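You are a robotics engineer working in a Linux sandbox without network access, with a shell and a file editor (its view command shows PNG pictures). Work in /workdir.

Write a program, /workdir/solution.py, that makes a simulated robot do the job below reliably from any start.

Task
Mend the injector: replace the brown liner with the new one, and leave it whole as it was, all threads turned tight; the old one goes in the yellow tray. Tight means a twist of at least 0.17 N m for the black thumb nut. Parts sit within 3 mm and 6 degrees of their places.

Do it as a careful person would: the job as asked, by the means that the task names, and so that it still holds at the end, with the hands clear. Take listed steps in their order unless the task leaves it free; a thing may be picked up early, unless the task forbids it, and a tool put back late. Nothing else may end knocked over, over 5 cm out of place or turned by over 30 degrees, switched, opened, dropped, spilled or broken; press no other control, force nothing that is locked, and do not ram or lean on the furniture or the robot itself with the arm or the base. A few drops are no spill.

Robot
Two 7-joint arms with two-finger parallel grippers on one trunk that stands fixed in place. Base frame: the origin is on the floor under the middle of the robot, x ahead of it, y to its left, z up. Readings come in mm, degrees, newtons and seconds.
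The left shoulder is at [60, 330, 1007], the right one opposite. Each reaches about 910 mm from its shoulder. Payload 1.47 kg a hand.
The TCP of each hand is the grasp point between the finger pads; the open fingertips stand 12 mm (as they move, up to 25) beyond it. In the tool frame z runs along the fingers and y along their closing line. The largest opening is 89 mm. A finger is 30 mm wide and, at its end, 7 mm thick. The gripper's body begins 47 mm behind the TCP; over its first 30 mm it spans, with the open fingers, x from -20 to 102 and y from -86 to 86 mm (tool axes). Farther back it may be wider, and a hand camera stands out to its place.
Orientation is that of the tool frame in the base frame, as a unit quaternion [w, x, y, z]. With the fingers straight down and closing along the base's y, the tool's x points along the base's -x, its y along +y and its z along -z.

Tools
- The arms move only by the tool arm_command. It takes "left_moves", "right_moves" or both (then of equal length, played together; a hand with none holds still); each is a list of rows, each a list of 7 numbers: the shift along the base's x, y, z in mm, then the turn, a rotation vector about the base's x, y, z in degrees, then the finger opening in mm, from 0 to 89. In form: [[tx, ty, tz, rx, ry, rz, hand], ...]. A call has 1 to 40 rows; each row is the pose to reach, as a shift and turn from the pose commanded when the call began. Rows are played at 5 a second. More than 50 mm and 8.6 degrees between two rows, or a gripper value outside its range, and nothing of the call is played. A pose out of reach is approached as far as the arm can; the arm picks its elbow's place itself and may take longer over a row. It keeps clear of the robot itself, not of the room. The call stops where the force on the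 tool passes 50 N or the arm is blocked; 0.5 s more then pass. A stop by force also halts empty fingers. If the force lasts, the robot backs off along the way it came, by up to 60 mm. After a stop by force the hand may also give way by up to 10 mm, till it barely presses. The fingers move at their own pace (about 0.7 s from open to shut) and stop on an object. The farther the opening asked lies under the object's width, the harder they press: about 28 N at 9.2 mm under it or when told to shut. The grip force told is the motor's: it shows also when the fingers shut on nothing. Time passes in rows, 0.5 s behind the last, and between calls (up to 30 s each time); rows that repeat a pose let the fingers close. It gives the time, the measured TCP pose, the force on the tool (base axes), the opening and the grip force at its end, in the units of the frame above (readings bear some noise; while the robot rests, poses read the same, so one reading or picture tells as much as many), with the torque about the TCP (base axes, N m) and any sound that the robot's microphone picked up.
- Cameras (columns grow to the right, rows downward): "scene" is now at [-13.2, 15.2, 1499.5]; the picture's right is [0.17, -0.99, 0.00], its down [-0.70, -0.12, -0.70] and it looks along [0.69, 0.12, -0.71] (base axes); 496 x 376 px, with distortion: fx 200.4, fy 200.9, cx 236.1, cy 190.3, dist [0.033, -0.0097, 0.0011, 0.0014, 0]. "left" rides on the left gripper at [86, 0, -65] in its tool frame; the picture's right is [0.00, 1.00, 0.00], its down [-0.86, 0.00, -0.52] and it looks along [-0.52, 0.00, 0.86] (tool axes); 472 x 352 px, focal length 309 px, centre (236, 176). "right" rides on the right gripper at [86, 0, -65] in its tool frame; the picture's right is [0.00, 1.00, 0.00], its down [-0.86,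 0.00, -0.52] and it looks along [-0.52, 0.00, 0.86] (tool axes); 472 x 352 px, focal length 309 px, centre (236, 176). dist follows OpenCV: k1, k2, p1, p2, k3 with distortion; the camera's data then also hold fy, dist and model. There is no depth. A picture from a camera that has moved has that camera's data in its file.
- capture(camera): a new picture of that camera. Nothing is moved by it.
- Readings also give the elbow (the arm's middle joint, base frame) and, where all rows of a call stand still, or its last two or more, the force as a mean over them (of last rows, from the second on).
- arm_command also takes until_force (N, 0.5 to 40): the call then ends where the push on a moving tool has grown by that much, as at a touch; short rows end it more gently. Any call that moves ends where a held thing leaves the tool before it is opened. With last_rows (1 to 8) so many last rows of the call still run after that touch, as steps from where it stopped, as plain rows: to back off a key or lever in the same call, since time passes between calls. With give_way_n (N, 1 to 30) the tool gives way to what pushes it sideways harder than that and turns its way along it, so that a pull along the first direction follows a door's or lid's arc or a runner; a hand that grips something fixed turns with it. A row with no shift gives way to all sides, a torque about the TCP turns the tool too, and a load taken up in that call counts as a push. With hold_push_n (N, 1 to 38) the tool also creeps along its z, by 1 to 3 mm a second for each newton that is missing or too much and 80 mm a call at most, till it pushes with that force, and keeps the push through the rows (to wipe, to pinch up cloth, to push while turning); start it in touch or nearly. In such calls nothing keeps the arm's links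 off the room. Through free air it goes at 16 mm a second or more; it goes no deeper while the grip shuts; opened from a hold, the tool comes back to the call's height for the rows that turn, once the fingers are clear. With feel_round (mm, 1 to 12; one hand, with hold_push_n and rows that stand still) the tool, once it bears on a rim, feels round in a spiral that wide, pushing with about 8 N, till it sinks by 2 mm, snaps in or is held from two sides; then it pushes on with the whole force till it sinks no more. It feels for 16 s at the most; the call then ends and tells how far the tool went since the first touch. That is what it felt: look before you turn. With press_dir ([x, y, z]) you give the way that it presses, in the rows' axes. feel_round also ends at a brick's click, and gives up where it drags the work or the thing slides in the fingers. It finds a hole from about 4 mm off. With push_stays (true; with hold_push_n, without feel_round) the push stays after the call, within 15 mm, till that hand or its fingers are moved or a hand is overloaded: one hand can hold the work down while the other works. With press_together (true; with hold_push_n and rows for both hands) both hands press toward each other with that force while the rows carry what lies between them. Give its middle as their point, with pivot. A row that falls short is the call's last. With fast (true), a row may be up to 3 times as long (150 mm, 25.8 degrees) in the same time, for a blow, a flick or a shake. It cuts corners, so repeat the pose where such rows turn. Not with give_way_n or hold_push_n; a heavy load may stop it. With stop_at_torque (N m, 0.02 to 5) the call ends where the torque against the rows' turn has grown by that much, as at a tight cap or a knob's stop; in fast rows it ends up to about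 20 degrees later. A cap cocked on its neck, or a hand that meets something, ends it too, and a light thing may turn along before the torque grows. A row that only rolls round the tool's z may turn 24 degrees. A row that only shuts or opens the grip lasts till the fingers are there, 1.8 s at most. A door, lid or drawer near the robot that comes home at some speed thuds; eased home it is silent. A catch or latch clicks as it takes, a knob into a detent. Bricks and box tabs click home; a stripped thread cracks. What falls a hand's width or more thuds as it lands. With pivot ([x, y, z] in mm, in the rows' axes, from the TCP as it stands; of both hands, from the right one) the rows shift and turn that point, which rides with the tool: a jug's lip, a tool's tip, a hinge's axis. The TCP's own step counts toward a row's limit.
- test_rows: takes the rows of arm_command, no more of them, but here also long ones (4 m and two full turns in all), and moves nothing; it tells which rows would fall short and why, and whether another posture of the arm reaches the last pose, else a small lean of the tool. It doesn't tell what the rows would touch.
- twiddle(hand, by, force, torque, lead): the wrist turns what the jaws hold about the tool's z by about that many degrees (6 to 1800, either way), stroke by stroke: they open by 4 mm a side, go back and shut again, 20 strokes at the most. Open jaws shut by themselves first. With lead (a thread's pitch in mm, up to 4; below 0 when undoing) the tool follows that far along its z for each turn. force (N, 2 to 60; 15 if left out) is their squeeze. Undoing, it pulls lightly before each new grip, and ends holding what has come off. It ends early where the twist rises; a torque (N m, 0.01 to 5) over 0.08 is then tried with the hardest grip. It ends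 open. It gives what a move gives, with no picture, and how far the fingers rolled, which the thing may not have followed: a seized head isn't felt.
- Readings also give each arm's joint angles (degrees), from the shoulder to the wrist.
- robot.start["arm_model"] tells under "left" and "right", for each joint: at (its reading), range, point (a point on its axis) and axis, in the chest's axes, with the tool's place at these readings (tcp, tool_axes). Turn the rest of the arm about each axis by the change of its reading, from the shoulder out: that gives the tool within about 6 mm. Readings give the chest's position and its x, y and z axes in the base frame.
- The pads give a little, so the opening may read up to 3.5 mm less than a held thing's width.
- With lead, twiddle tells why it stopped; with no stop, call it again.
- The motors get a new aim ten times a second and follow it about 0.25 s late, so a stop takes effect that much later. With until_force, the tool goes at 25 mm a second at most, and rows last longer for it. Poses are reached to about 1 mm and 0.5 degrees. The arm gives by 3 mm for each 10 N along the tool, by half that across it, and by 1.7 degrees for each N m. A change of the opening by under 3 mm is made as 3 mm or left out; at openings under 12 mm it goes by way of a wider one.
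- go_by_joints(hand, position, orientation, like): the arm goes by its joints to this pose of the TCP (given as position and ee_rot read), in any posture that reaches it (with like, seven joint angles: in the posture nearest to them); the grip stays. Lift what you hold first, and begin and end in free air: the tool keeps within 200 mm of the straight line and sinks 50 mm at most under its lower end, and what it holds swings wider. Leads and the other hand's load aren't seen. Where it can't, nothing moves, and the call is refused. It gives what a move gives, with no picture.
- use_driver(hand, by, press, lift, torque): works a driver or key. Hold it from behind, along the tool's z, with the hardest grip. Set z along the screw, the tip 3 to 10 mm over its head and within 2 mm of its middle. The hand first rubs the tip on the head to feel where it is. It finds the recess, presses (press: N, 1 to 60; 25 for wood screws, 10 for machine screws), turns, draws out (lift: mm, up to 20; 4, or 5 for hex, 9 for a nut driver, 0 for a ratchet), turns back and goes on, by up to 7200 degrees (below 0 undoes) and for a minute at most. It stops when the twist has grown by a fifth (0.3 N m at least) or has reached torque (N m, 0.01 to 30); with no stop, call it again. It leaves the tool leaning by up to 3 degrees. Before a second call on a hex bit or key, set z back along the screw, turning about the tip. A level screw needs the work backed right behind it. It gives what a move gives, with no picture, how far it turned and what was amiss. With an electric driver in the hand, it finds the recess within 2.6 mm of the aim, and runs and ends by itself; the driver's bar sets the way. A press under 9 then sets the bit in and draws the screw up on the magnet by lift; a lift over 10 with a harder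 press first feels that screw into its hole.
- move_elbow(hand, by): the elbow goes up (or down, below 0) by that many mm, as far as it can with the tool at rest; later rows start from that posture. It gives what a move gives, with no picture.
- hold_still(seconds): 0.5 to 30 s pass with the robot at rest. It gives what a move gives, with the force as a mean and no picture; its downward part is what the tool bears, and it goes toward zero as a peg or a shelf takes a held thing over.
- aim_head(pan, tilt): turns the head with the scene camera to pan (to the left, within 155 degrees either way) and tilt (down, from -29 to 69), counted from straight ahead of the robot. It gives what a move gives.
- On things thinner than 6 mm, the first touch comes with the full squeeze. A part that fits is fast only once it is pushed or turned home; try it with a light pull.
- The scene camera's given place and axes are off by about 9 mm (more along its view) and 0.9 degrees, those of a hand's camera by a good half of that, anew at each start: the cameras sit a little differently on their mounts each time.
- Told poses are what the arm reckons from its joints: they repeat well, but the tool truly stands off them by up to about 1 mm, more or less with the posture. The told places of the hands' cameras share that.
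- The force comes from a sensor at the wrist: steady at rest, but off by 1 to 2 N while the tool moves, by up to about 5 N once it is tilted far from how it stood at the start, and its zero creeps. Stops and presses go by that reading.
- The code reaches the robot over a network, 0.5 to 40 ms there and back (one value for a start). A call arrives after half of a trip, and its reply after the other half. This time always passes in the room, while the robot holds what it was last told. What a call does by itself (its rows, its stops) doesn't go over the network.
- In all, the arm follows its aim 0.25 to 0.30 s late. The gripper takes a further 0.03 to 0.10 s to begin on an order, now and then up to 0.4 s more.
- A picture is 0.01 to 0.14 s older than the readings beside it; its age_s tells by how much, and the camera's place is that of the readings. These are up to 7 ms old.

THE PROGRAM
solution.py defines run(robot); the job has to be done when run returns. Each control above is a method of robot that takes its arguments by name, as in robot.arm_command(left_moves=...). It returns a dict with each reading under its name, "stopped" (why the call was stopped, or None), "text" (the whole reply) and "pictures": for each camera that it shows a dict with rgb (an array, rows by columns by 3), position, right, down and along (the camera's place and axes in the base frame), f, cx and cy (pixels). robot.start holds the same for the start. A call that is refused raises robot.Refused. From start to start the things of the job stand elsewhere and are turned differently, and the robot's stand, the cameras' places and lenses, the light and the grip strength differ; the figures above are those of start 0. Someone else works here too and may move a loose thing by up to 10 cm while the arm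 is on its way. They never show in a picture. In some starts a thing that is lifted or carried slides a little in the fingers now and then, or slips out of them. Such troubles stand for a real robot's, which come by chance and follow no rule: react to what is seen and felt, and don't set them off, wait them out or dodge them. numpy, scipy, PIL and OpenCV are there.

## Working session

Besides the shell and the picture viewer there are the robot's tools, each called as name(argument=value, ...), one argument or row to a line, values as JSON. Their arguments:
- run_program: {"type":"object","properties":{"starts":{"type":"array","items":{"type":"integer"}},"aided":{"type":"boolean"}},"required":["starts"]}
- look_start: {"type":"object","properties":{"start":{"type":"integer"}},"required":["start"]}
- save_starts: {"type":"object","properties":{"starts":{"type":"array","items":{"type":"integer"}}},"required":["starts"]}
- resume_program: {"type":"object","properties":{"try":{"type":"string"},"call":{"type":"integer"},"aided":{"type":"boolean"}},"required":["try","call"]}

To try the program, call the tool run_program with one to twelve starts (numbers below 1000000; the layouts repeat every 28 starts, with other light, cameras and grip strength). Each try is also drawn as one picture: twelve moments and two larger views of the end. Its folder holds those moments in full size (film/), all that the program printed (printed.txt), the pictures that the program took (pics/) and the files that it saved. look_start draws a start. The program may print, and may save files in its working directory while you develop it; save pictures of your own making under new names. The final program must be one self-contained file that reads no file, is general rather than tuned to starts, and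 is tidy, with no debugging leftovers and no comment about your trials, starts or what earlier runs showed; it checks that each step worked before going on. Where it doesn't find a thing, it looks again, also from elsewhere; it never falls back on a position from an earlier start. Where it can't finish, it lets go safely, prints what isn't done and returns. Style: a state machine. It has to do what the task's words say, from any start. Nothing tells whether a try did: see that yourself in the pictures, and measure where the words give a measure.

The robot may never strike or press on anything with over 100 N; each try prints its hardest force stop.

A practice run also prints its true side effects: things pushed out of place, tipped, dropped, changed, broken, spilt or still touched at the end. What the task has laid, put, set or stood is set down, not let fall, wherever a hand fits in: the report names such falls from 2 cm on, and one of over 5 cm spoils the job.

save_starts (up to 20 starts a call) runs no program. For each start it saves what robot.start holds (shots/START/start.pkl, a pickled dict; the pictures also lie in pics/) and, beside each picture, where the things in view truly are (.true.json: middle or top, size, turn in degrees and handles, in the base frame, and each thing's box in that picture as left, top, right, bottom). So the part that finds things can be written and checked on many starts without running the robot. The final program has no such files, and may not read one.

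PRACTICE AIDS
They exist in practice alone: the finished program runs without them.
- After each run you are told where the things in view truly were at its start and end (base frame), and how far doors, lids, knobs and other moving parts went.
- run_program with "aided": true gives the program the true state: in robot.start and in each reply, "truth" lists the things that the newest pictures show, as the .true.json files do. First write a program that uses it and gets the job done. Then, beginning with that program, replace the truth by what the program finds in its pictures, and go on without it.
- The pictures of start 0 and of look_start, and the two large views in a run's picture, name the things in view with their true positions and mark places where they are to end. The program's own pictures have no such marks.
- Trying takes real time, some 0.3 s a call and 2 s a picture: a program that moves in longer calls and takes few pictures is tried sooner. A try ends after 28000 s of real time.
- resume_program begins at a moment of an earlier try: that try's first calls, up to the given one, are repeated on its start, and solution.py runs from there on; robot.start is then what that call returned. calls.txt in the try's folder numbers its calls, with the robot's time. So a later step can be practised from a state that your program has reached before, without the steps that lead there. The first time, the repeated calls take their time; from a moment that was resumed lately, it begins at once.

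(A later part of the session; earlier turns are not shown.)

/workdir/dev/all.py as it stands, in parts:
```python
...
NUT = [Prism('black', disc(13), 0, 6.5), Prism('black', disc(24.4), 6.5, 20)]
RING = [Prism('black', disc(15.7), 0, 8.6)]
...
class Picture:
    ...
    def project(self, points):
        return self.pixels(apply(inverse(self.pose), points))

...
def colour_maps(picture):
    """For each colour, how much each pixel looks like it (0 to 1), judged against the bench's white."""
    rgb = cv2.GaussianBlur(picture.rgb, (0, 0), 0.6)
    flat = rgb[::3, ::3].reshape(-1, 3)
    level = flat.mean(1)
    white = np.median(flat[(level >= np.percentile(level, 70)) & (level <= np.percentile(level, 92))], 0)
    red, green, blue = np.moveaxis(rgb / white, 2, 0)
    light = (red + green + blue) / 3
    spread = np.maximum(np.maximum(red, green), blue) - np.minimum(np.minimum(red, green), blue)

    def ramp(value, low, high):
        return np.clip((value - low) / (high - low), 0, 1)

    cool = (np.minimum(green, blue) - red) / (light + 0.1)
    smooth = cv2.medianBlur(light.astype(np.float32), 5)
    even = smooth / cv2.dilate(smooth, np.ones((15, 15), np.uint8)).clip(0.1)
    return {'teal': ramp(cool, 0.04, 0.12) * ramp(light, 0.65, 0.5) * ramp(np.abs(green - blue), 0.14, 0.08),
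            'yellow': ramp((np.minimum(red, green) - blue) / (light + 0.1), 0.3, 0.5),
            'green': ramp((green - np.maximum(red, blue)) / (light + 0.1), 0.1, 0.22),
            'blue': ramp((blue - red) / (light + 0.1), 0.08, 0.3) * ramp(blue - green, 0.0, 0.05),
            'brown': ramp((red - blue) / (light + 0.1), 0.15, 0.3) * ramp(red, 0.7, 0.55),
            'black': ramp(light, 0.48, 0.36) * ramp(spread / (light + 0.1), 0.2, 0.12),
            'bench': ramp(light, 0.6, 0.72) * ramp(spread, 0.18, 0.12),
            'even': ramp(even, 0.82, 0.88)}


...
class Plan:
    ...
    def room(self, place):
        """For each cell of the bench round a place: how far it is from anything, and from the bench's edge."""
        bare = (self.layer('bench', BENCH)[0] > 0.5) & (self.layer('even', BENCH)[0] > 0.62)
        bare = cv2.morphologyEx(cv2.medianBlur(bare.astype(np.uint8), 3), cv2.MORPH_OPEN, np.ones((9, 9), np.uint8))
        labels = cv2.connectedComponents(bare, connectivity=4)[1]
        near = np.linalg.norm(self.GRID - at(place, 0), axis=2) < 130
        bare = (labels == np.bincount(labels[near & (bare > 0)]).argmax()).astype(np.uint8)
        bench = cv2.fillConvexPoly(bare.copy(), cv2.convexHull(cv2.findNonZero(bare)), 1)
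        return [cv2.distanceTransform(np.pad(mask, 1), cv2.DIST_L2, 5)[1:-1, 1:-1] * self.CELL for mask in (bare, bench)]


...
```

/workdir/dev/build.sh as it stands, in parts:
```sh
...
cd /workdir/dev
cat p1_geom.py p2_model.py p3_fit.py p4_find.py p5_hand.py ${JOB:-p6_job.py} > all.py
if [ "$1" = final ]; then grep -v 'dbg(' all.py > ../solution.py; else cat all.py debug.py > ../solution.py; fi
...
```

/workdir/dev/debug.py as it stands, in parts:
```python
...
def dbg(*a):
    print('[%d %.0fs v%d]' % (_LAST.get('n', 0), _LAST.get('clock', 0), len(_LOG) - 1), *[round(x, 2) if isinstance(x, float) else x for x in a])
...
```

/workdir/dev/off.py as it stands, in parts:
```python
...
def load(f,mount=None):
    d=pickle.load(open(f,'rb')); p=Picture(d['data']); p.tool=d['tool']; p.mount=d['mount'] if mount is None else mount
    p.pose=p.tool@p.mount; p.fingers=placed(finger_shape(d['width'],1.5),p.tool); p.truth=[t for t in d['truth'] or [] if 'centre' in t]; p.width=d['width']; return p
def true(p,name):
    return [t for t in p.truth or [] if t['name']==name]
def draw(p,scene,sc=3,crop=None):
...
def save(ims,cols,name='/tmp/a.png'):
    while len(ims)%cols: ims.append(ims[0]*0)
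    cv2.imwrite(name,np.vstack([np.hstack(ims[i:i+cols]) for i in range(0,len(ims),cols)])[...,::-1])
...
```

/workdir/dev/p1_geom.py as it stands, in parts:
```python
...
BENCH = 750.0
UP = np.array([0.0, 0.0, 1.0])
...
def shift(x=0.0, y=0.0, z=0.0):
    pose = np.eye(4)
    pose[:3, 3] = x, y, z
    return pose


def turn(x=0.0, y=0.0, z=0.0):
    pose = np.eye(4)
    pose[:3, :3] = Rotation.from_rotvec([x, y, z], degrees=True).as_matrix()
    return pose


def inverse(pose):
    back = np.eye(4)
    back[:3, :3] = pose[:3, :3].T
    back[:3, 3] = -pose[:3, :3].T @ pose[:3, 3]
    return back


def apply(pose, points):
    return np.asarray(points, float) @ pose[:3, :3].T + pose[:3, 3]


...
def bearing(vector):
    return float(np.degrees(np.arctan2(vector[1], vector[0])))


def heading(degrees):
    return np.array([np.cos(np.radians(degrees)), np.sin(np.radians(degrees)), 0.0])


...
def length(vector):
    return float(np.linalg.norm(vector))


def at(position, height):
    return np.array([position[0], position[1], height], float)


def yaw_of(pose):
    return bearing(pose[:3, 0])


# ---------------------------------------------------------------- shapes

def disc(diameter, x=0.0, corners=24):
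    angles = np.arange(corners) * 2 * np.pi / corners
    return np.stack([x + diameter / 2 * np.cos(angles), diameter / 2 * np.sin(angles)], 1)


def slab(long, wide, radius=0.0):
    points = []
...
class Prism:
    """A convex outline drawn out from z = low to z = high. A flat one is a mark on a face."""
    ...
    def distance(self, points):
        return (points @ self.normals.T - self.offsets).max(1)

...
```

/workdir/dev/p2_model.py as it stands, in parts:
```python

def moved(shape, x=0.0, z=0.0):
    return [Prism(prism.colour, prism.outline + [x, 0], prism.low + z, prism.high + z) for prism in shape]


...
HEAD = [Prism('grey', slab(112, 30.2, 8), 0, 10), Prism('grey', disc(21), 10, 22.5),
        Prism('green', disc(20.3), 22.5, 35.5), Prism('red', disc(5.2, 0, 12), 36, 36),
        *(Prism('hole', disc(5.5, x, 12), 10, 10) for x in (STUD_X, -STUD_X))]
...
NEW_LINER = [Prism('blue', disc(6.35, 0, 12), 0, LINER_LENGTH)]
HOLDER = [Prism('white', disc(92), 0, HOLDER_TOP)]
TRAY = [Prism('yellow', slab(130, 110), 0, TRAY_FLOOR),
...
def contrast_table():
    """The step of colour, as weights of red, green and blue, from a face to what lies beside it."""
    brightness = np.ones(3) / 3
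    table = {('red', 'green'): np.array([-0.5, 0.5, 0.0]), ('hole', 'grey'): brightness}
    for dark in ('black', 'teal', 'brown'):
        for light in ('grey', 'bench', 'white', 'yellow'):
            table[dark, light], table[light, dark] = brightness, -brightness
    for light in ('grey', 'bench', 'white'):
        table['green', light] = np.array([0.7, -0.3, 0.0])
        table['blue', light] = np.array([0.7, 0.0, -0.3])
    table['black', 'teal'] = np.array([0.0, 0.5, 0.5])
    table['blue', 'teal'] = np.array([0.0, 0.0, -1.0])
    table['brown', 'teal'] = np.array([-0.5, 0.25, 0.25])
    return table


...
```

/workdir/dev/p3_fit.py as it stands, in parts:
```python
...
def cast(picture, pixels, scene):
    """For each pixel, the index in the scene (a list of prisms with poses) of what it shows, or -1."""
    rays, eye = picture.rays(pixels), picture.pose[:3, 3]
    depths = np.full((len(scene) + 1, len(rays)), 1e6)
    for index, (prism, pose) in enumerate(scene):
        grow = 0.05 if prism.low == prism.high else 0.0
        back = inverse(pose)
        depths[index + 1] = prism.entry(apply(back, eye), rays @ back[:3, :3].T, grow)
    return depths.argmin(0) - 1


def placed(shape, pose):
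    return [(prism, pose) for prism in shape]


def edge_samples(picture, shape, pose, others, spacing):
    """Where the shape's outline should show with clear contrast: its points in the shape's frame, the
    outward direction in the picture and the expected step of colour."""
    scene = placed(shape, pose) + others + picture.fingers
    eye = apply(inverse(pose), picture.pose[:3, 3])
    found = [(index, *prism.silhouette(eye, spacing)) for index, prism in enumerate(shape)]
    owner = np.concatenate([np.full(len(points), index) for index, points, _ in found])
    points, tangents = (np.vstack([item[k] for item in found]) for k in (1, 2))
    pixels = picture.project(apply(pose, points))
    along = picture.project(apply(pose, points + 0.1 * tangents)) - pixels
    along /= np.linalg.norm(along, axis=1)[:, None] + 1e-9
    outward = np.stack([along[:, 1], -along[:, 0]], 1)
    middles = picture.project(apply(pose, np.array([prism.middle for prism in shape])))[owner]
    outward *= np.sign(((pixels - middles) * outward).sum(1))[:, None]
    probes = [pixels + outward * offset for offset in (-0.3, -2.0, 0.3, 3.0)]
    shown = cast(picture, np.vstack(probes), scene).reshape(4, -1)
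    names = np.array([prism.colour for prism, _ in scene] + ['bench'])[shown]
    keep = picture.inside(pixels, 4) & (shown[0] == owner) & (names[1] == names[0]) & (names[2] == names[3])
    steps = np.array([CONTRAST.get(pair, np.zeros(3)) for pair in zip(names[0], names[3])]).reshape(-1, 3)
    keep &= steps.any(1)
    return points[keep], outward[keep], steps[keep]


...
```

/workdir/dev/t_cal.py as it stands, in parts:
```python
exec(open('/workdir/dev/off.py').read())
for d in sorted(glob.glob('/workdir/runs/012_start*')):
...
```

View /tmp/a.png

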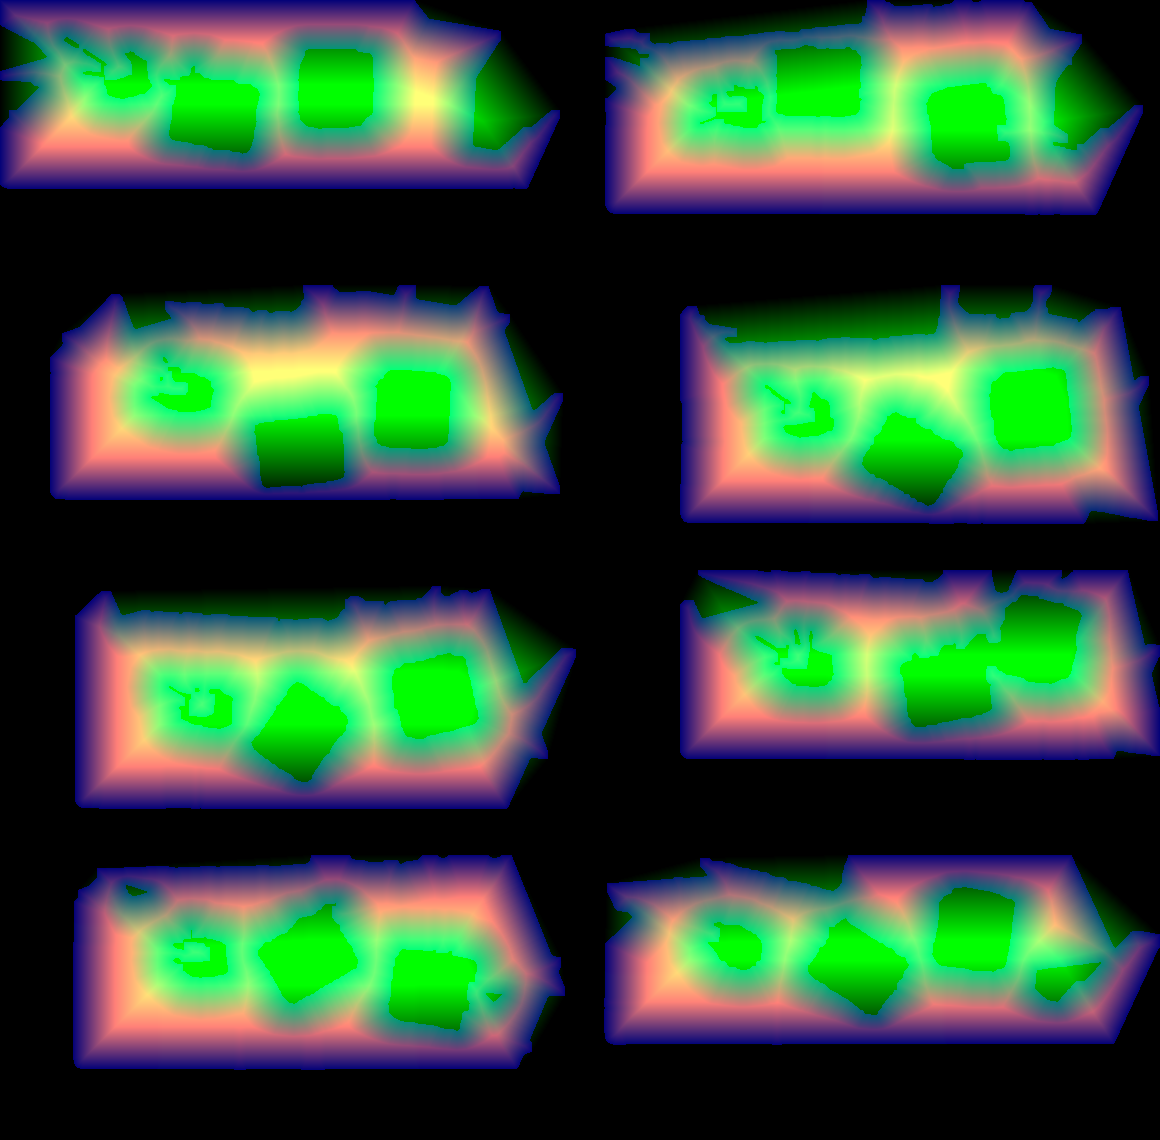

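```bash
cd /workdir/dev; cp -r /workdir/dev /workdir/dev_v1; python3 - <<'E'
import re
s=open('p3_fit.py').read()
s=s.replace('''    """For each pixel, the index in the scene (a list of prisms with poses) of what it shows, or -1."""''','''    """For each pixel, the index in the scene (a list of prisms with poses) of what it shows, or -1, and its depth."""''')
s=s.replace("    return depths.argmin(0) - 1\n","    return depths.argmin(0) - 1, depths.min(0)\n")
s=s.replace("shown = cast(picture, np.vstack(probes), scene).reshape(4, -1)","shown = cast(picture, np.vstack(probes), scene)[0].reshape(4, -1)")
s=s.replace('''def edge_samples(''','''def distance_to(scene, points):
    """How far each point is from the nearest prism of the scene; below 0 inside it."""
    return np.min([prism.distance(apply(inverse(pose), points)) for prism, pose in scene], 0)


def edge_samples(''')
open('p3_fit.py','w').write(s)
s=open('p1_geom.py').read()
s=s.replace("return (points @ self.normals.T - self.offsets).max(1)","return (points @ self.normals.T - self.offsets).max(-1)")
s=s.replace('''def yaw_of(pose):
    return bearing(pose[:3, 0])
''','''def yaw_of(pose):
    return bearing(pose[:3, 0])


def tilt_of(pose):
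    return float(np.degrees(np.arccos(np.clip(pose[2, 2], -1, 1))))


def apart(one, other):
    """The distance between two places as seen from above."""
    return length(np.subtract(one[:2], other[:2]))
''')
s=s.replace('''def moved(shape''','''def corners_of(shape):
    return np.vstack([prism.corners() for prism in shape])


def moved(shape''')
open('p1_geom.py','w').write(s)
s=open('p2_model.py').read()
s=s.replace('''    table['black', 'teal']''','''    table['green', 'yellow'] = table['blue', 'yellow'] = np.array([1.0, 0.0, 0.0])
    table['yellow', 'bench'] = np.array([-0.3, 0.0, 1.0])
    table['grey', 'bench'] = np.array([0.6, 0.4, -0.6])
    table['green', 'teal'] = np.array([0.0, -1.0, 0.5])
    table['black', 'teal']''')
open('p2_model.py','w').write(s)
E
cat > p4_find.py <<'E'


# ---------------------------------------------------------------- finding things by colour

def colour_maps(picture):
    """For each colour, how much each pixel looks like it (0 to 1), judged against the bench's white."""
    rgb = cv2.GaussianBlur(picture.rgb, (0, 0), 0.6)
    flat = rgb[::3, ::3].reshape(-1, 3)
    level = flat.mean(1)
    white = np.median(flat[(level >= np.percentile(level, 70)) & (level <= np.percentile(level, 92))], 0)
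    red, green, blue = np.moveaxis(rgb / white, 2, 0)
    light = (red + green + blue) / 3
    spread = np.maximum(np.maximum(red, green), blue) - np.minimum(np.minimum(red, green), blue)

    def ramp(value, low, high):
        return np.clip((value - low) / (high - low), 0, 1)

    cool = (np.minimum(green, blue) - red) / (light + 0.1)
    pale = (blue - green) / (light + 0.1)
    smooth = cv2.medianBlur(light.astype(np.float32), 5)
    even = smooth / cv2.dilate(smooth, np.ones((15, 15), np.uint8)).clip(0.1)
    return {'teal': ramp(cool, 0.04, 0.12) * ramp(light, 0.65, 0.5) * ramp(np.abs(green - blue), 0.14, 0.08),
            'yellow': ramp((np.minimum(red, green) - blue) / (light + 0.1), 0.3, 0.5),
            'green': ramp((green - np.maximum(red, blue)) / (light + 0.1), 0.1, 0.22),
            'blue': ramp((blue - red) / (light + 0.1), 0.08, 0.3) * ramp(blue - green, 0.0, 0.05),
            'brown': ramp((red - blue) / (light + 0.1), 0.15, 0.3) * ramp(red, 0.7, 0.55),
            'black': ramp(light, 0.48, 0.36) * ramp(spread / (light + 0.1), 0.2, 0.12),
            'grey': np.maximum(ramp(pale, 0.02, 0.06), ramp(light, 0.62, 0.5)) * ramp(spread / (light + 0.1), 0.2, 0.14),
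            'bench': ramp(light, 0.6, 0.72) * ramp(spread, 0.18, 0.12),
            'even': ramp(even, 0.82, 0.88)}


class View:
    """A picture's colours, and how much of it the fingers and the known things cover."""

    def __init__(self, picture, scene):
        self.picture, self.maps = picture, colour_maps(picture)
        rows, columns = picture.rgb.shape[:2]
        pixels = np.stack(np.meshgrid(np.arange(0.5, columns, 2), np.arange(0.5, rows, 2)), -1)
        scene = list(scene) + picture.fingers
        shown, depth = (values.reshape(pixels.shape[:2]) for values in cast(picture, pixels.reshape(-1, 2), scene))
        self.names = np.array([prism.colour for prism, _ in scene] + ['bench'])[shown]
        self.depth = depth.astype(np.float32)

    def read(self, colour, points):
        """How much each of rows by columns of points looks like a colour, and whether the picture tells."""
        local = apply(inverse(self.picture.pose), points)
        pixels = self.picture.pixels(local).astype(np.float32)
        free = cv2.erode(self.depth * ~np.isin(self.names, [colour, 'finger']), np.ones((3, 3), np.uint8))
        told = (local[..., 2] > 20) & (local[..., 2] < cv2.remap(free, pixels / 2 - 0.25, None, cv2.INTER_NEAREST) + 3)
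        return cv2.remap(self.maps[colour].astype(np.float32), pixels, None, cv2.INTER_LINEAR), told


class Plan:
    """The colours of several pictures, laid over the part of the bench that the hand can work on."""
    CELL = 2.0
    XS, YS = np.arange(330, 900, CELL), np.arange(-480, 680, CELL)
    GRID = np.stack([*np.meshgrid(XS, YS, indexing='ij'), np.zeros((len(XS), len(YS)))], -1)

    def __init__(self, pictures, scene=()):
        self.scene = list(scene)
        self.views = [View(picture, scene) for picture in pictures]

    @classmethod
    def cells(cls, points):
        """The grid's indices of points."""
        return tuple(np.clip(np.round((points[..., axis] - values[0]) / cls.CELL).astype(int), 0, len(values) - 1)
                     for axis, values in enumerate((cls.XS, cls.YS)))

    def presence(self, colour, points, strict=0.0, untold=0.0):
        """How much points look like a colour: the pictures' mean or, the stricter, the least of them."""
        values, told = (np.array(stack) for stack in zip(*(view.read(colour, points) for view in self.views)))
        mean = (values * told).sum(0) / np.maximum(told.sum(0), 1)
        least = np.where(told, values, 1).min(0)
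        return np.where(told.any(0), mean + strict * (least - mean), untold).astype(np.float32)

    def layer(self, colour, height):
        return self.presence(colour, self.GRID + height * UP)

    def find_slab(self, colour, long, wide, height):
        """The best match of a coloured rectangle with bench round it: its score and its pose on the bench."""
        inner = self.layer(colour, BENCH + height)
        outer = self.layer('bench', BENCH + height) - inner
        span = np.arange(-60, 61) * self.CELL
        dx, dy = np.meshgrid(span, span, indexing='ij')
        best = (-1.0, None)
        for yaw in np.arange(0, 180, 4.0):
            c, s, _ = heading(yaw)
            gap = np.maximum(np.abs(dx * c + dy * s) - long / 2, np.abs(dy * c - dx * s) - wide / 2)
            bands = [((gap > low) & (gap < high)).astype(np.float32) for low, high in ((-24, -1), (1, 12))]
            score = sum(cv2.filter2D(image, -1, band / band.sum(), borderType=cv2.BORDER_CONSTANT)
                        for image, band in zip((1.4 * inner, 0.6 * outer), bands)) / 2
            cell = np.unravel_index(score.argmax(), score.shape)
            if score[cell] > best[0]:
                best = (float(score[cell]), shift(*at(self.GRID[cell], BENCH)) @ turn(z=yaw))
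        return best

    def find_rod(self, colour, low, high):
        """The best match of a thin upright rod between two heights: its score and its pose on the bench."""
        stack = [self.layer(colour, BENCH + height) for height in np.linspace(low, high, 6)]
        thin = [image - cv2.morphologyEx(image, cv2.MORPH_OPEN, np.ones((11, 11), np.uint8)) for image in stack]
        score = cv2.GaussianBlur(0.5 * (np.mean(thin, 0) + np.min(thin, 0)), (0, 0), 0.8)
        cell = np.unravel_index(score.argmax(), score.shape)
        return float(score[cell]), shift(*at(self.GRID[cell], BENCH))

    def room(self, place):
        """For each cell of the bench round a place: how far it is from anything, and from the bench's edge."""
        bare = (self.layer('bench', BENCH) > 0.5) & (self.layer('even', BENCH) > 0.62)
        bare = cv2.morphologyEx(cv2.medianBlur(bare.astype(np.uint8), 3), cv2.MORPH_OPEN, np.ones((9, 9), np.uint8))
        labels = cv2.connectedComponents(bare, connectivity=4)[1]
        near = np.linalg.norm(self.GRID - at(place, 0), axis=2) < 130
        bare = (labels == np.bincount(labels[near & (bare > 0)]).argmax()).astype(np.uint8)
        bench = cv2.fillConvexPoly(bare.copy(), cv2.convexHull(cv2.findNonZero(bare)), 1)
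        return [cv2.distanceTransform(np.pad(mask, 1), cv2.DIST_L2, 5)[1:-1, 1:-1] * self.CELL for mask in (bare, bench)]

    def find_specks(self, colour, width, liking):
        """Places of small things of a colour that lie on the bench or on the known things, the likeliest first.
        The liking tells for each cell what is added to its score."""
        ground = self.GRID + BENCH * UP
        for prism, pose in self.scene:
            if tilt_of(pose) < 5 and prism.colour != 'steel':
                local = apply(inverse(pose), ground)
                over = prism.distance(local * [1, 1, 0] + prism.high * UP) < 1e-6
                ground[over, 2] = np.maximum(ground[over, 2], pose[2, 3] + prism.high)
        heights = np.array([3.0, 9.0, 16.0, 24.0, 32.0, 42.0, 54.0])
        scores = []
        for height in heights:
            image = self.presence(colour, ground + height * UP, 0.5)
            image -= cv2.morphologyEx(image, cv2.MORPH_OPEN, np.ones((21, 21), np.uint8))
            scores.append(cv2.GaussianBlur(image, (0, 0), width / self.CELL / 4) - 0.002 * height)
        levels, score = np.argmax(scores, 0), np.max(scores, 0)
        score = np.where(score > 0.25, score + liking, -np.inf)
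        while np.isfinite(score.max()):
            cell = np.unravel_index(score.argmax(), score.shape)
            dbg('speck', ground[cell] + heights[levels[cell]] * UP, score[cell] - liking[cell], liking[cell])
            yield ground[cell] + heights[levels[cell]] * UP
            score[np.linalg.norm(self.GRID - self.GRID[cell], axis=2) < 45] = -np.inf

    def find_poses(self, shape, colour, spot):
        """Poses in which a shape, resting on something, fills what the pictures show round a spot, each with its
        score and the best first. The spot lies on the shape's part of the given colour."""
        random = np.random.default_rng(0)
        solids = [prism for prism in shape if prism.low < prism.high]
        pivot, corners = [prism.middle for prism in solids if prism.colour == colour][-1], corners_of(solids)
        cloud = random.uniform(corners.min(0) - 4, corners.max(0) + 4, (20000, 3))
        gaps = np.array([prism.distance(cloud) for prism in solids])
        gap, names = gaps.min(0), np.array([prism.colour for prism in solids])[gaps.argmin(0)]
        probes = [(name, weight / len(set(names)), cloud[(names == name) & (gap > low) & (gap < high)][:70])
                  for name in sorted(set(names)) for weight, low, high in ((1.0, -2.0, -0.5), (-0.7, 1.5, 4.0))]
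        near = [item for item in self.scene if distance_to([item], spot) < 90] + placed(WORKTOP, shift(z=BENCH))

        def score(turns, places):
            def lay(points):
                return np.einsum('nij,mj->nmi', turns.as_matrix(), points - pivot) + places[:, None]
            fill = sum(weight * self.presence(name, lay(points), 0.5, 0.4).mean(1) for name, weight, points in probes)
            return fill - 0.03 * np.abs(distance_to(near, lay(corners[::2])).min(1))

        turns = Rotation.from_quat(random.normal(size=(400, 4)))
        places = spot + random.normal(size=(400, 3)) * 3
        scores = score(turns, places)
        for scale, count in zip(np.geomspace(1, 0.08, 70), np.geomspace(400, 40, 70).astype(int)):
            best = np.argsort(-scores)[:count]
            turns, places, scores = turns[best], places[best], scores[best]
            steps = random.normal(size=(count, 6)) * scale * random.random((count, 2)).repeat(3, 1)
            new_turns, new_places = Rotation.from_rotvec(0.5 * steps[:, :3]) * turns, places + 7 * steps[:, 3:]
            new_scores = score(new_turns, new_places)
            better = (new_scores > scores)[:, None]
            turns = Rotation.from_quat(np.where(better, new_turns.as_quat(), turns.as_quat()))
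            places, scores = np.where(better, new_places, places), np.maximum(new_scores, scores)
        found = []
        for index in np.argsort(-scores):
            pose = shift(*places[index]) @ turn(*turns[index].as_rotvec(degrees=True)) @ shift(*-pivot)
            if all(pose[:3, 2] @ other[:3, 2] < 0.9 for _, other in found):
                found.append((float(scores[index]), pose))
        return found
E
python3 - <<'E'
s=open('/workdir/dev/p2_model.py').read()
s=s.replace("HOLDER = [","WORKTOP = [Prism('bench', slab(4000, 4000), -100, 0)]\nHOLDER = [")
open('/workdir/dev/p2_model.py','w').write(s)
s=open('/workdir/dev/off.py').read()
s="def dbg(*a): print(*a)\n"+s
open('/workdir/dev/off.py','w').write(s)
E
cd /workdir; python3 - <<'E'
exec(open('dev/off.py').read())
import re
ims=[]
for run in ['014_start0','014_start2','014_start7','014_start23']:
    ps=[load(f'runs/{run}/v{v:03d}.pkl') for v in (39,40)]
    t=time.time(); plan=Plan(ps); t1=time.time()
    spot=next(plan.find_specks('green',20,np.zeros(Plan.GRID.shape[:2]))); t2=time.time()
    found=plan.find_poses(HEAD,'green',spot)
    print(run,t1-t,t2-t1,time.time()-t2,[(round(s,2),p[:3,3],round(tilt_of(p)),round(yaw_of(p))) for s,p in found[:3]],true(ps[0],'injector head')[0]['centre'],true(ps[0],'injector head')[0]['yaw'])
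    ims.append(draw(ps[1],placed(HEAD,found[0][1]),1)); ims.append(np.dstack([plan.views[1].maps[c]*255 for c in ('grey','green','black')]).astype('u1'))
save(ims,4)
E
```

```text
speck [630. 490. 774.] 0.6788590927124023 0.0Traceback (most recent call last):
  File "<stdin>", line 8, in <module>
  File "<string>", line 144, in find_poses
NameError: name 'corners_of' is not defined
```

```bash
cd /workdir; grep -n "def moved\|corners_of" dev/p*.py; python3 - <<'E'
s=open('/workdir/dev/p1_geom.py').read()
i=s.index("def moved(")
print(repr(s[i-20:i+30]))
E
```

```text
dev/p2_model.py:3:def moved(shape, x=0.0, z=0.0):
dev/p4_find.py:144:        pivot, corners = [prism.middle for prism in solids if prism.colour == colour][-1], corners_of(solids)Traceback (most recent call last):
  File "<stdin>", line 2, in <module>
ValueError: substring not found
```

```bash
cd /workdir; python3 - <<'E'
s=open('/workdir/dev/p2_model.py').read()
s=s.replace('''def moved(shape''','''def corners_of(shape):
    return np.vstack([prism.corners() for prism in shape])


def moved(shape''')
open('/workdir/dev/p2_model.py','w').write(s)
E
python3 - <<'E'
exec(open('dev/off.py').read())
import re
ims=[]
for run in ['014_start0','014_start2','014_start7','014_start23']:
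    ps=[load(f'runs/{run}/v{v:03d}.pkl') for v in (39,40)]
    t=time.time(); plan=Plan(ps); t1=time.time()
    spot=next(plan.find_specks('green',20,np.zeros(Plan.GRID.shape[:2]))); t2=time.time()
    found=plan.find_poses(HEAD,'green',spot)
    print(run,t1-t,t2-t1,time.time()-t2,[(round(s,2),p[:3,3],round(tilt_of(p)),round(yaw_of(p))) for s,p in found[:3]],true(ps[0],'injector head')[0]['centre'],true(ps[0],'injector head')[0]['yaw'])
    ims.append(draw(ps[1],placed(HEAD,found[0][1]),1)); ims.append(np.dstack([plan.views[1].maps[c]*255 for c in ('grey','green','black')]).astype('u1'))
save([cv2.resize(i,None,fx=.75,fy=.75) for i in ims],4)
E
```

```text
speck [630. 490. 774.] 0.6788590927124023 0.0
014_start0 0.11308073997497559 0.18643975257873535 0.6819338798522949 [(0.46, array([631.31, 492.36, 752.28]), 5, 171), (0.4, array([632.53, 511.98, 761.8 ]), 52, 175), (0.4, array([618.72, 488.  , 756.36]), 25, -85)] [630.0, 490.0, 768.0] -29.0
speck [560. 290. 766.] 0.6754089050292968 0.0
014_start2 0.08313584327697754 0.11837148666381836 0.6759781837463379 [(0.42, array([562.41, 291.78, 753.11]), 5, -43), (0.4, array([566.81, 308.41, 761.06]), 43, 160), (0.39, array([546.7 , 303.86, 797.54]), 133, -69)] [561.0, 290.0, 768.0] -50.0
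speck [522. 340. 766.] 0.6815266065597534 0.0
014_start7 0.08173918724060059 0.11679625511169434 0.6855621337890625 [(0.44, array([517.68, 341.93, 751.99]), 8, 50), (0.4, array([539.14, 360.44, 778.12]), 84, -38), (0.38, array([517.51, 316.53, 765.55]), 54, -6)] [520.0, 339.0, 768.0] 91.0
speck [610. 430. 774.] 0.6683771390914917 0.0
014_start23 0.0771491527557373 0.1252884864807129 0.7080676555633545 [(0.45, array([612.16, 428.79, 752.52]), 3, -68), (0.42, array([602.79, 447.89, 763.11]), 46, -163), (0.41, array([595.24, 415.9 , 760.53]), 45, 133)] [611.0, 430.0, 768.0] 100.0
```

View /tmp/a.png

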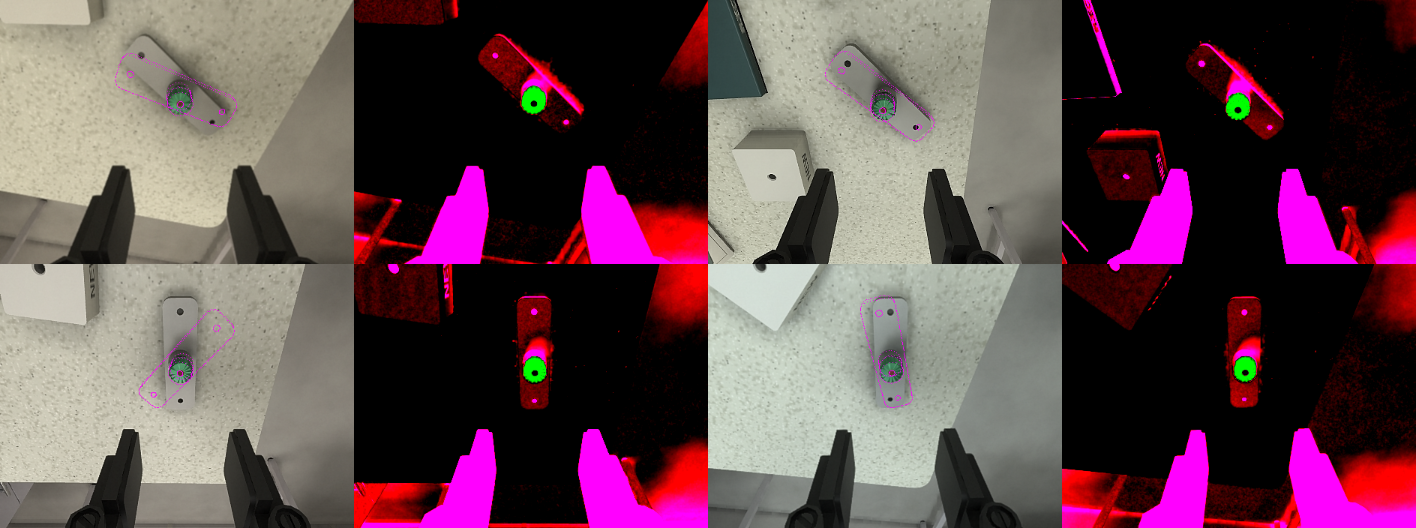

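```bash
cd /workdir; python3 - <<'E'
exec(open('dev/off.py').read())
np.set_printoptions(precision=3)
for run,vs in [('014_start0',(39,40)),('014_start2',(39,40)),('014_start7',(39,40)),('014_start23',(39,40)),('013_start9',(26,27))]:
  for v in vs:
    p=load(f'runs/{run}/v{v:03d}.pkl')
    t=true(p,'injector head')[0]; pose=shift(*t['centre'][:2],750)@turn(z=t['yaw'])
    rgb = cv2.GaussianBlur(p.rgb, (0, 0), 1.0)
    flat = rgb[::3, ::3].reshape(-1, 3); level = flat.mean(1)
    white = np.median(flat[(level >= np.percentile(level, 70)) & (level <= np.percentile(level, 92))], 0)
    rng=np.random.default_rng(0)
    def stat(pts):
        px=p.project(apply(pose,pts)).astype('f4')[None]
        c=cv2.remap(rgb/white,px,None,cv2.INTER_LINEAR)[0]; L=c.mean(1)
        return 'L%.2f b-g %.3f+-%.3f r-g %.3f+-%.3f'%(L.mean(),np.mean((c[:,2]-c[:,1])/(L+.1)),np.std((c[:,2]-c[:,1])/(L+.1)),np.mean((c[:,0]-c[:,1])/(L+.1)),np.std((c[:,0]-c[:,1])/(L+.1)))
    top=np.c_[rng.uniform(25,40,200)*rng.choice([-1,1],200),rng.uniform(-11,11,200),np.full(200,10)]
    sh=np.c_[rng.uniform(-50,50,200),rng.uniform(21,26,200)*rng.choice([-1,1],200),np.full(200,0)]
    print(run[4:],white.round(),'top',stat(top),'| near',stat(sh))
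E
```

```text
start0 [191. 184. 159.] top L0.62 b-g 0.024+-0.003 r-g 0.003+-0.003 | near L0.69 b-g -0.019+-0.014 r-g 0.001+-0.022
start0 [198. 191. 165.] top L0.72 b-g 0.031+-0.007 r-g 0.003+-0.003 | near L0.67 b-g -0.017+-0.030 r-g -0.009+-0.057
start2 [178. 179. 161.] top L0.68 b-g 0.029+-0.003 r-g 0.002+-0.002 | near L0.76 b-g -0.016+-0.031 r-g -0.009+-0.058
start2 [188. 189. 170.] top L0.76 b-g 0.031+-0.005 r-g 0.001+-0.002 | near L0.73 b-g -0.015+-0.030 r-g -0.010+-0.056
start7 [203. 200. 181.] top L0.65 b-g 0.031+-0.002 r-g 0.001+-0.002 | near L0.77 b-g -0.011+-0.007 r-g 0.004+-0.003
start7 [200. 196. 179.] top L0.78 b-g 0.036+-0.004 r-g 0.002+-0.003 | near L0.75 b-g -0.005+-0.008 r-g 0.003+-0.003
start23 [181. 191. 177.] top L0.66 b-g 0.027+-0.004 r-g -0.002+-0.005 | near L0.76 b-g -0.003+-0.007 r-g -0.001+-0.002
start23 [195. 206. 192.] top L0.73 b-g 0.038+-0.006 r-g -0.002+-0.005 | near L0.75 b-g -0.005+-0.008 r-g 0.001+-0.002
start9 [223. 216. 196.] top L0.67 b-g 0.033+-0.006 r-g 0.008+-0.005 | near L0.78 b-g -0.003+-0.005 r-g 0.008+-0.002
start9 [228. 222. 203.] top L0.78 b-g 0.032+-0.003 r-g 0.010+-0.005 | near L0.77 b-g -0.006+-0.006 r-g 0.011+-0.002
```

```bash
cd /workdir; python3 - <<'E'
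s=open('/workdir/dev/p4_find.py').read()
s=s.replace("pale = (blue - green) / (light + 0.1)","pale = ramp(cv2.GaussianBlur((blue - green) / (light + 0.1), (0, 0), 0.8), 0.008, 0.022) * ramp(light, 1.0, 0.9)")
s=s.replace("np.maximum(ramp(pale, 0.02, 0.06), ramp(light, 0.62, 0.5))","np.maximum(pale, ramp(light, 0.52, 0.42))")
s=s.replace("size=(400, 4)","size=(1000, 4)").replace("size=(400, 3)","size=(1000, 3)").replace("np.geomspace(1, 0.08, 70), np.geomspace(400, 40, 70)","np.geomspace(1.2, 0.08, 150), np.geomspace(1000, 50, 150)")
open('/workdir/dev/p4_find.py','w').write(s)
E
python3 - <<'E'
exec(open('dev/off.py').read())
for run in ['014_start0','014_start2','014_start7','014_start23']:
  for name,shape,col,w,vs in (('injector head',HEAD,'green',20,(39,40)),('graphite seal ring',RING,'black',15,(35,36)),('black thumb nut',NUT,'black',24,(45,46))):
    try: ps=[load(f'runs/{run}/v{v:03d}.pkl') for v in vs]
    except: continue
    plan=Plan(ps)
    spot=next(plan.find_specks(col,w,-np.linalg.norm(Plan.GRID-at(ps[0].tool[:3,3],0),axis=2)/300)); t2=time.time()
    found=plan.find_poses(shape,col,spot)
    print(run,name[:8],round(time.time()-t2,1),[(round(s,2),p[:3,3].round(1),round(tilt_of(p)),round(yaw_of(p))) for s,p in found[:3]],[(t['centre'],t['yaw']) for t in true(ps[0],name) if apart(t['centre'],spot)<30])
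E
```

```text
speck [630. 490. 774.] 0.6788590927124023 -0.0019436506316150223
014_start0 injector 2.6 [(0.59, array([630.2, 489.3, 751.3]), 1, -25), (0.48, array([612.4, 501.7, 799.5]), 130, -21), (0.48, array([651.6, 480.9, 799.6]), 129, 128)] [([630.0, 490.0, 768.0], -29.0)]
speck [570. 150. 753.] 0.8917787494659424 -0.003800584750330543
014_start0 graphite 1.3 [(0.85, array([575. , 150.1, 757.6]), 90, 86), (0.85, array([570.8, 149.8, 758.9]), 178, -23), (0.84, array([570.3, 149.7, 750.3]), 3, -103)] [([570.0, 150.0, 754.0], -110.0)]
speck [630. 110. 759.] 0.8796349830627441 -0.0023570226039551587
014_start0 black th 1.6 [(0.76, array([619.2, 111.6, 759.5]), 72, 92), (0.75, array([621.5, 117.5, 766. ]), 102, -133), (0.74, array([640.4, 106.7, 760.1]), 75, -90)] [([630.0, 110.0, 760.0], 67.0)]
speck [560. 290. 766.] 0.6754089050292968 -0.006411794687223713
014_start2 injector 2.8 [(0.6, array([561.8, 289.5, 751.5]), 3, -48), (0.47, array([542.5, 281.8, 760.2]), 43, -68), (0.46, array([553.2, 311.4, 794.8]), 127, 164)] [([561.0, 290.0, 768.0], -50.0)]
speck [590. 130. 753.] 0.9145811619758606 -0.00372677996249965
014_start2 graphite 1.3 [(0.85, array([590. , 128.2, 753. ]), 22, 161), (0.84, array([590. , 131.2, 753. ]), 22, 2), (0.84, array([589.8, 128.8, 758.9]), 177, 142)] [([590.0, 130.0, 754.0], -66.0)]
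speck [522. 340. 766.] 0.6815266065597534 -0.00434613493680162
014_start7 injector 2.6 [(0.57, array([518.6, 318.7, 797.7]), 134, 97), (0.55, array([522.9, 359.3, 796.8]), 135, -83), (0.54, array([520.2, 338.2, 751.9]), 3, 92)] [([520.0, 339.0, 768.0], 91.0)]
speck [ 530. -120.  753.] 0.9161426248550415 -0.0016666666666666004
014_start7 graphite 1.3 [(0.85, array([ 529.6, -121.3,  752.5]), 18, 149), (0.84, array([ 530.8, -119.2,  752.3]), 18, -36), (0.84, array([ 529.5, -120.1,  759. ]), 178, 139)] [([530.0, -119.0, 754.0], -43.0)]
speck [498. 120. 766.] 0.9213074498176574 -0.13631662489301244
014_start7 black th 1.4 [(0.58, array([509.2, 115.9, 761. ]), 84, -42), (0.55, array([493.1, 109.1, 769.7]), 117, -103), (0.51, array([496.5,  99.9, 755.8]), 54, -124)] []
speck [610. 430. 774.] 0.6683771390914917 -0.002027587510099494
014_start23 injector 2.6 [(0.58, array([609.7, 453. , 800.4]), 128, -73), (0.57, array([611.4, 407.6, 799.6]), 130, 106), (0.52, array([610.6, 431.5, 752.7]), 3, 101)] [([611.0, 430.0, 768.0], 100.0)]
speck [570. 228. 753.] 0.8933503451347351 -0.003800584750330543
014_start23 graphite 1.3 [(0.84, array([570. , 230.5, 752.7]), 20, 2), (0.84, array([570.3, 228.6, 751.1]), 8, 3), (0.84, array([569.8, 228.9, 759. ]), 177, 159)] [([570.0, 229.0, 754.0], 79.0)]
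speck [724. 192. 753.] 0.9734859886169434 -0.13287002839032
014_start23 black th 1.5 [(0.63, array([715.2, 183.6, 761.3]), 83, -120), (0.6, array([734.5, 176.6, 768.1]), 109, -84), (0.55, array([731.8, 184.6, 769.4]), 115, -42)] []
```

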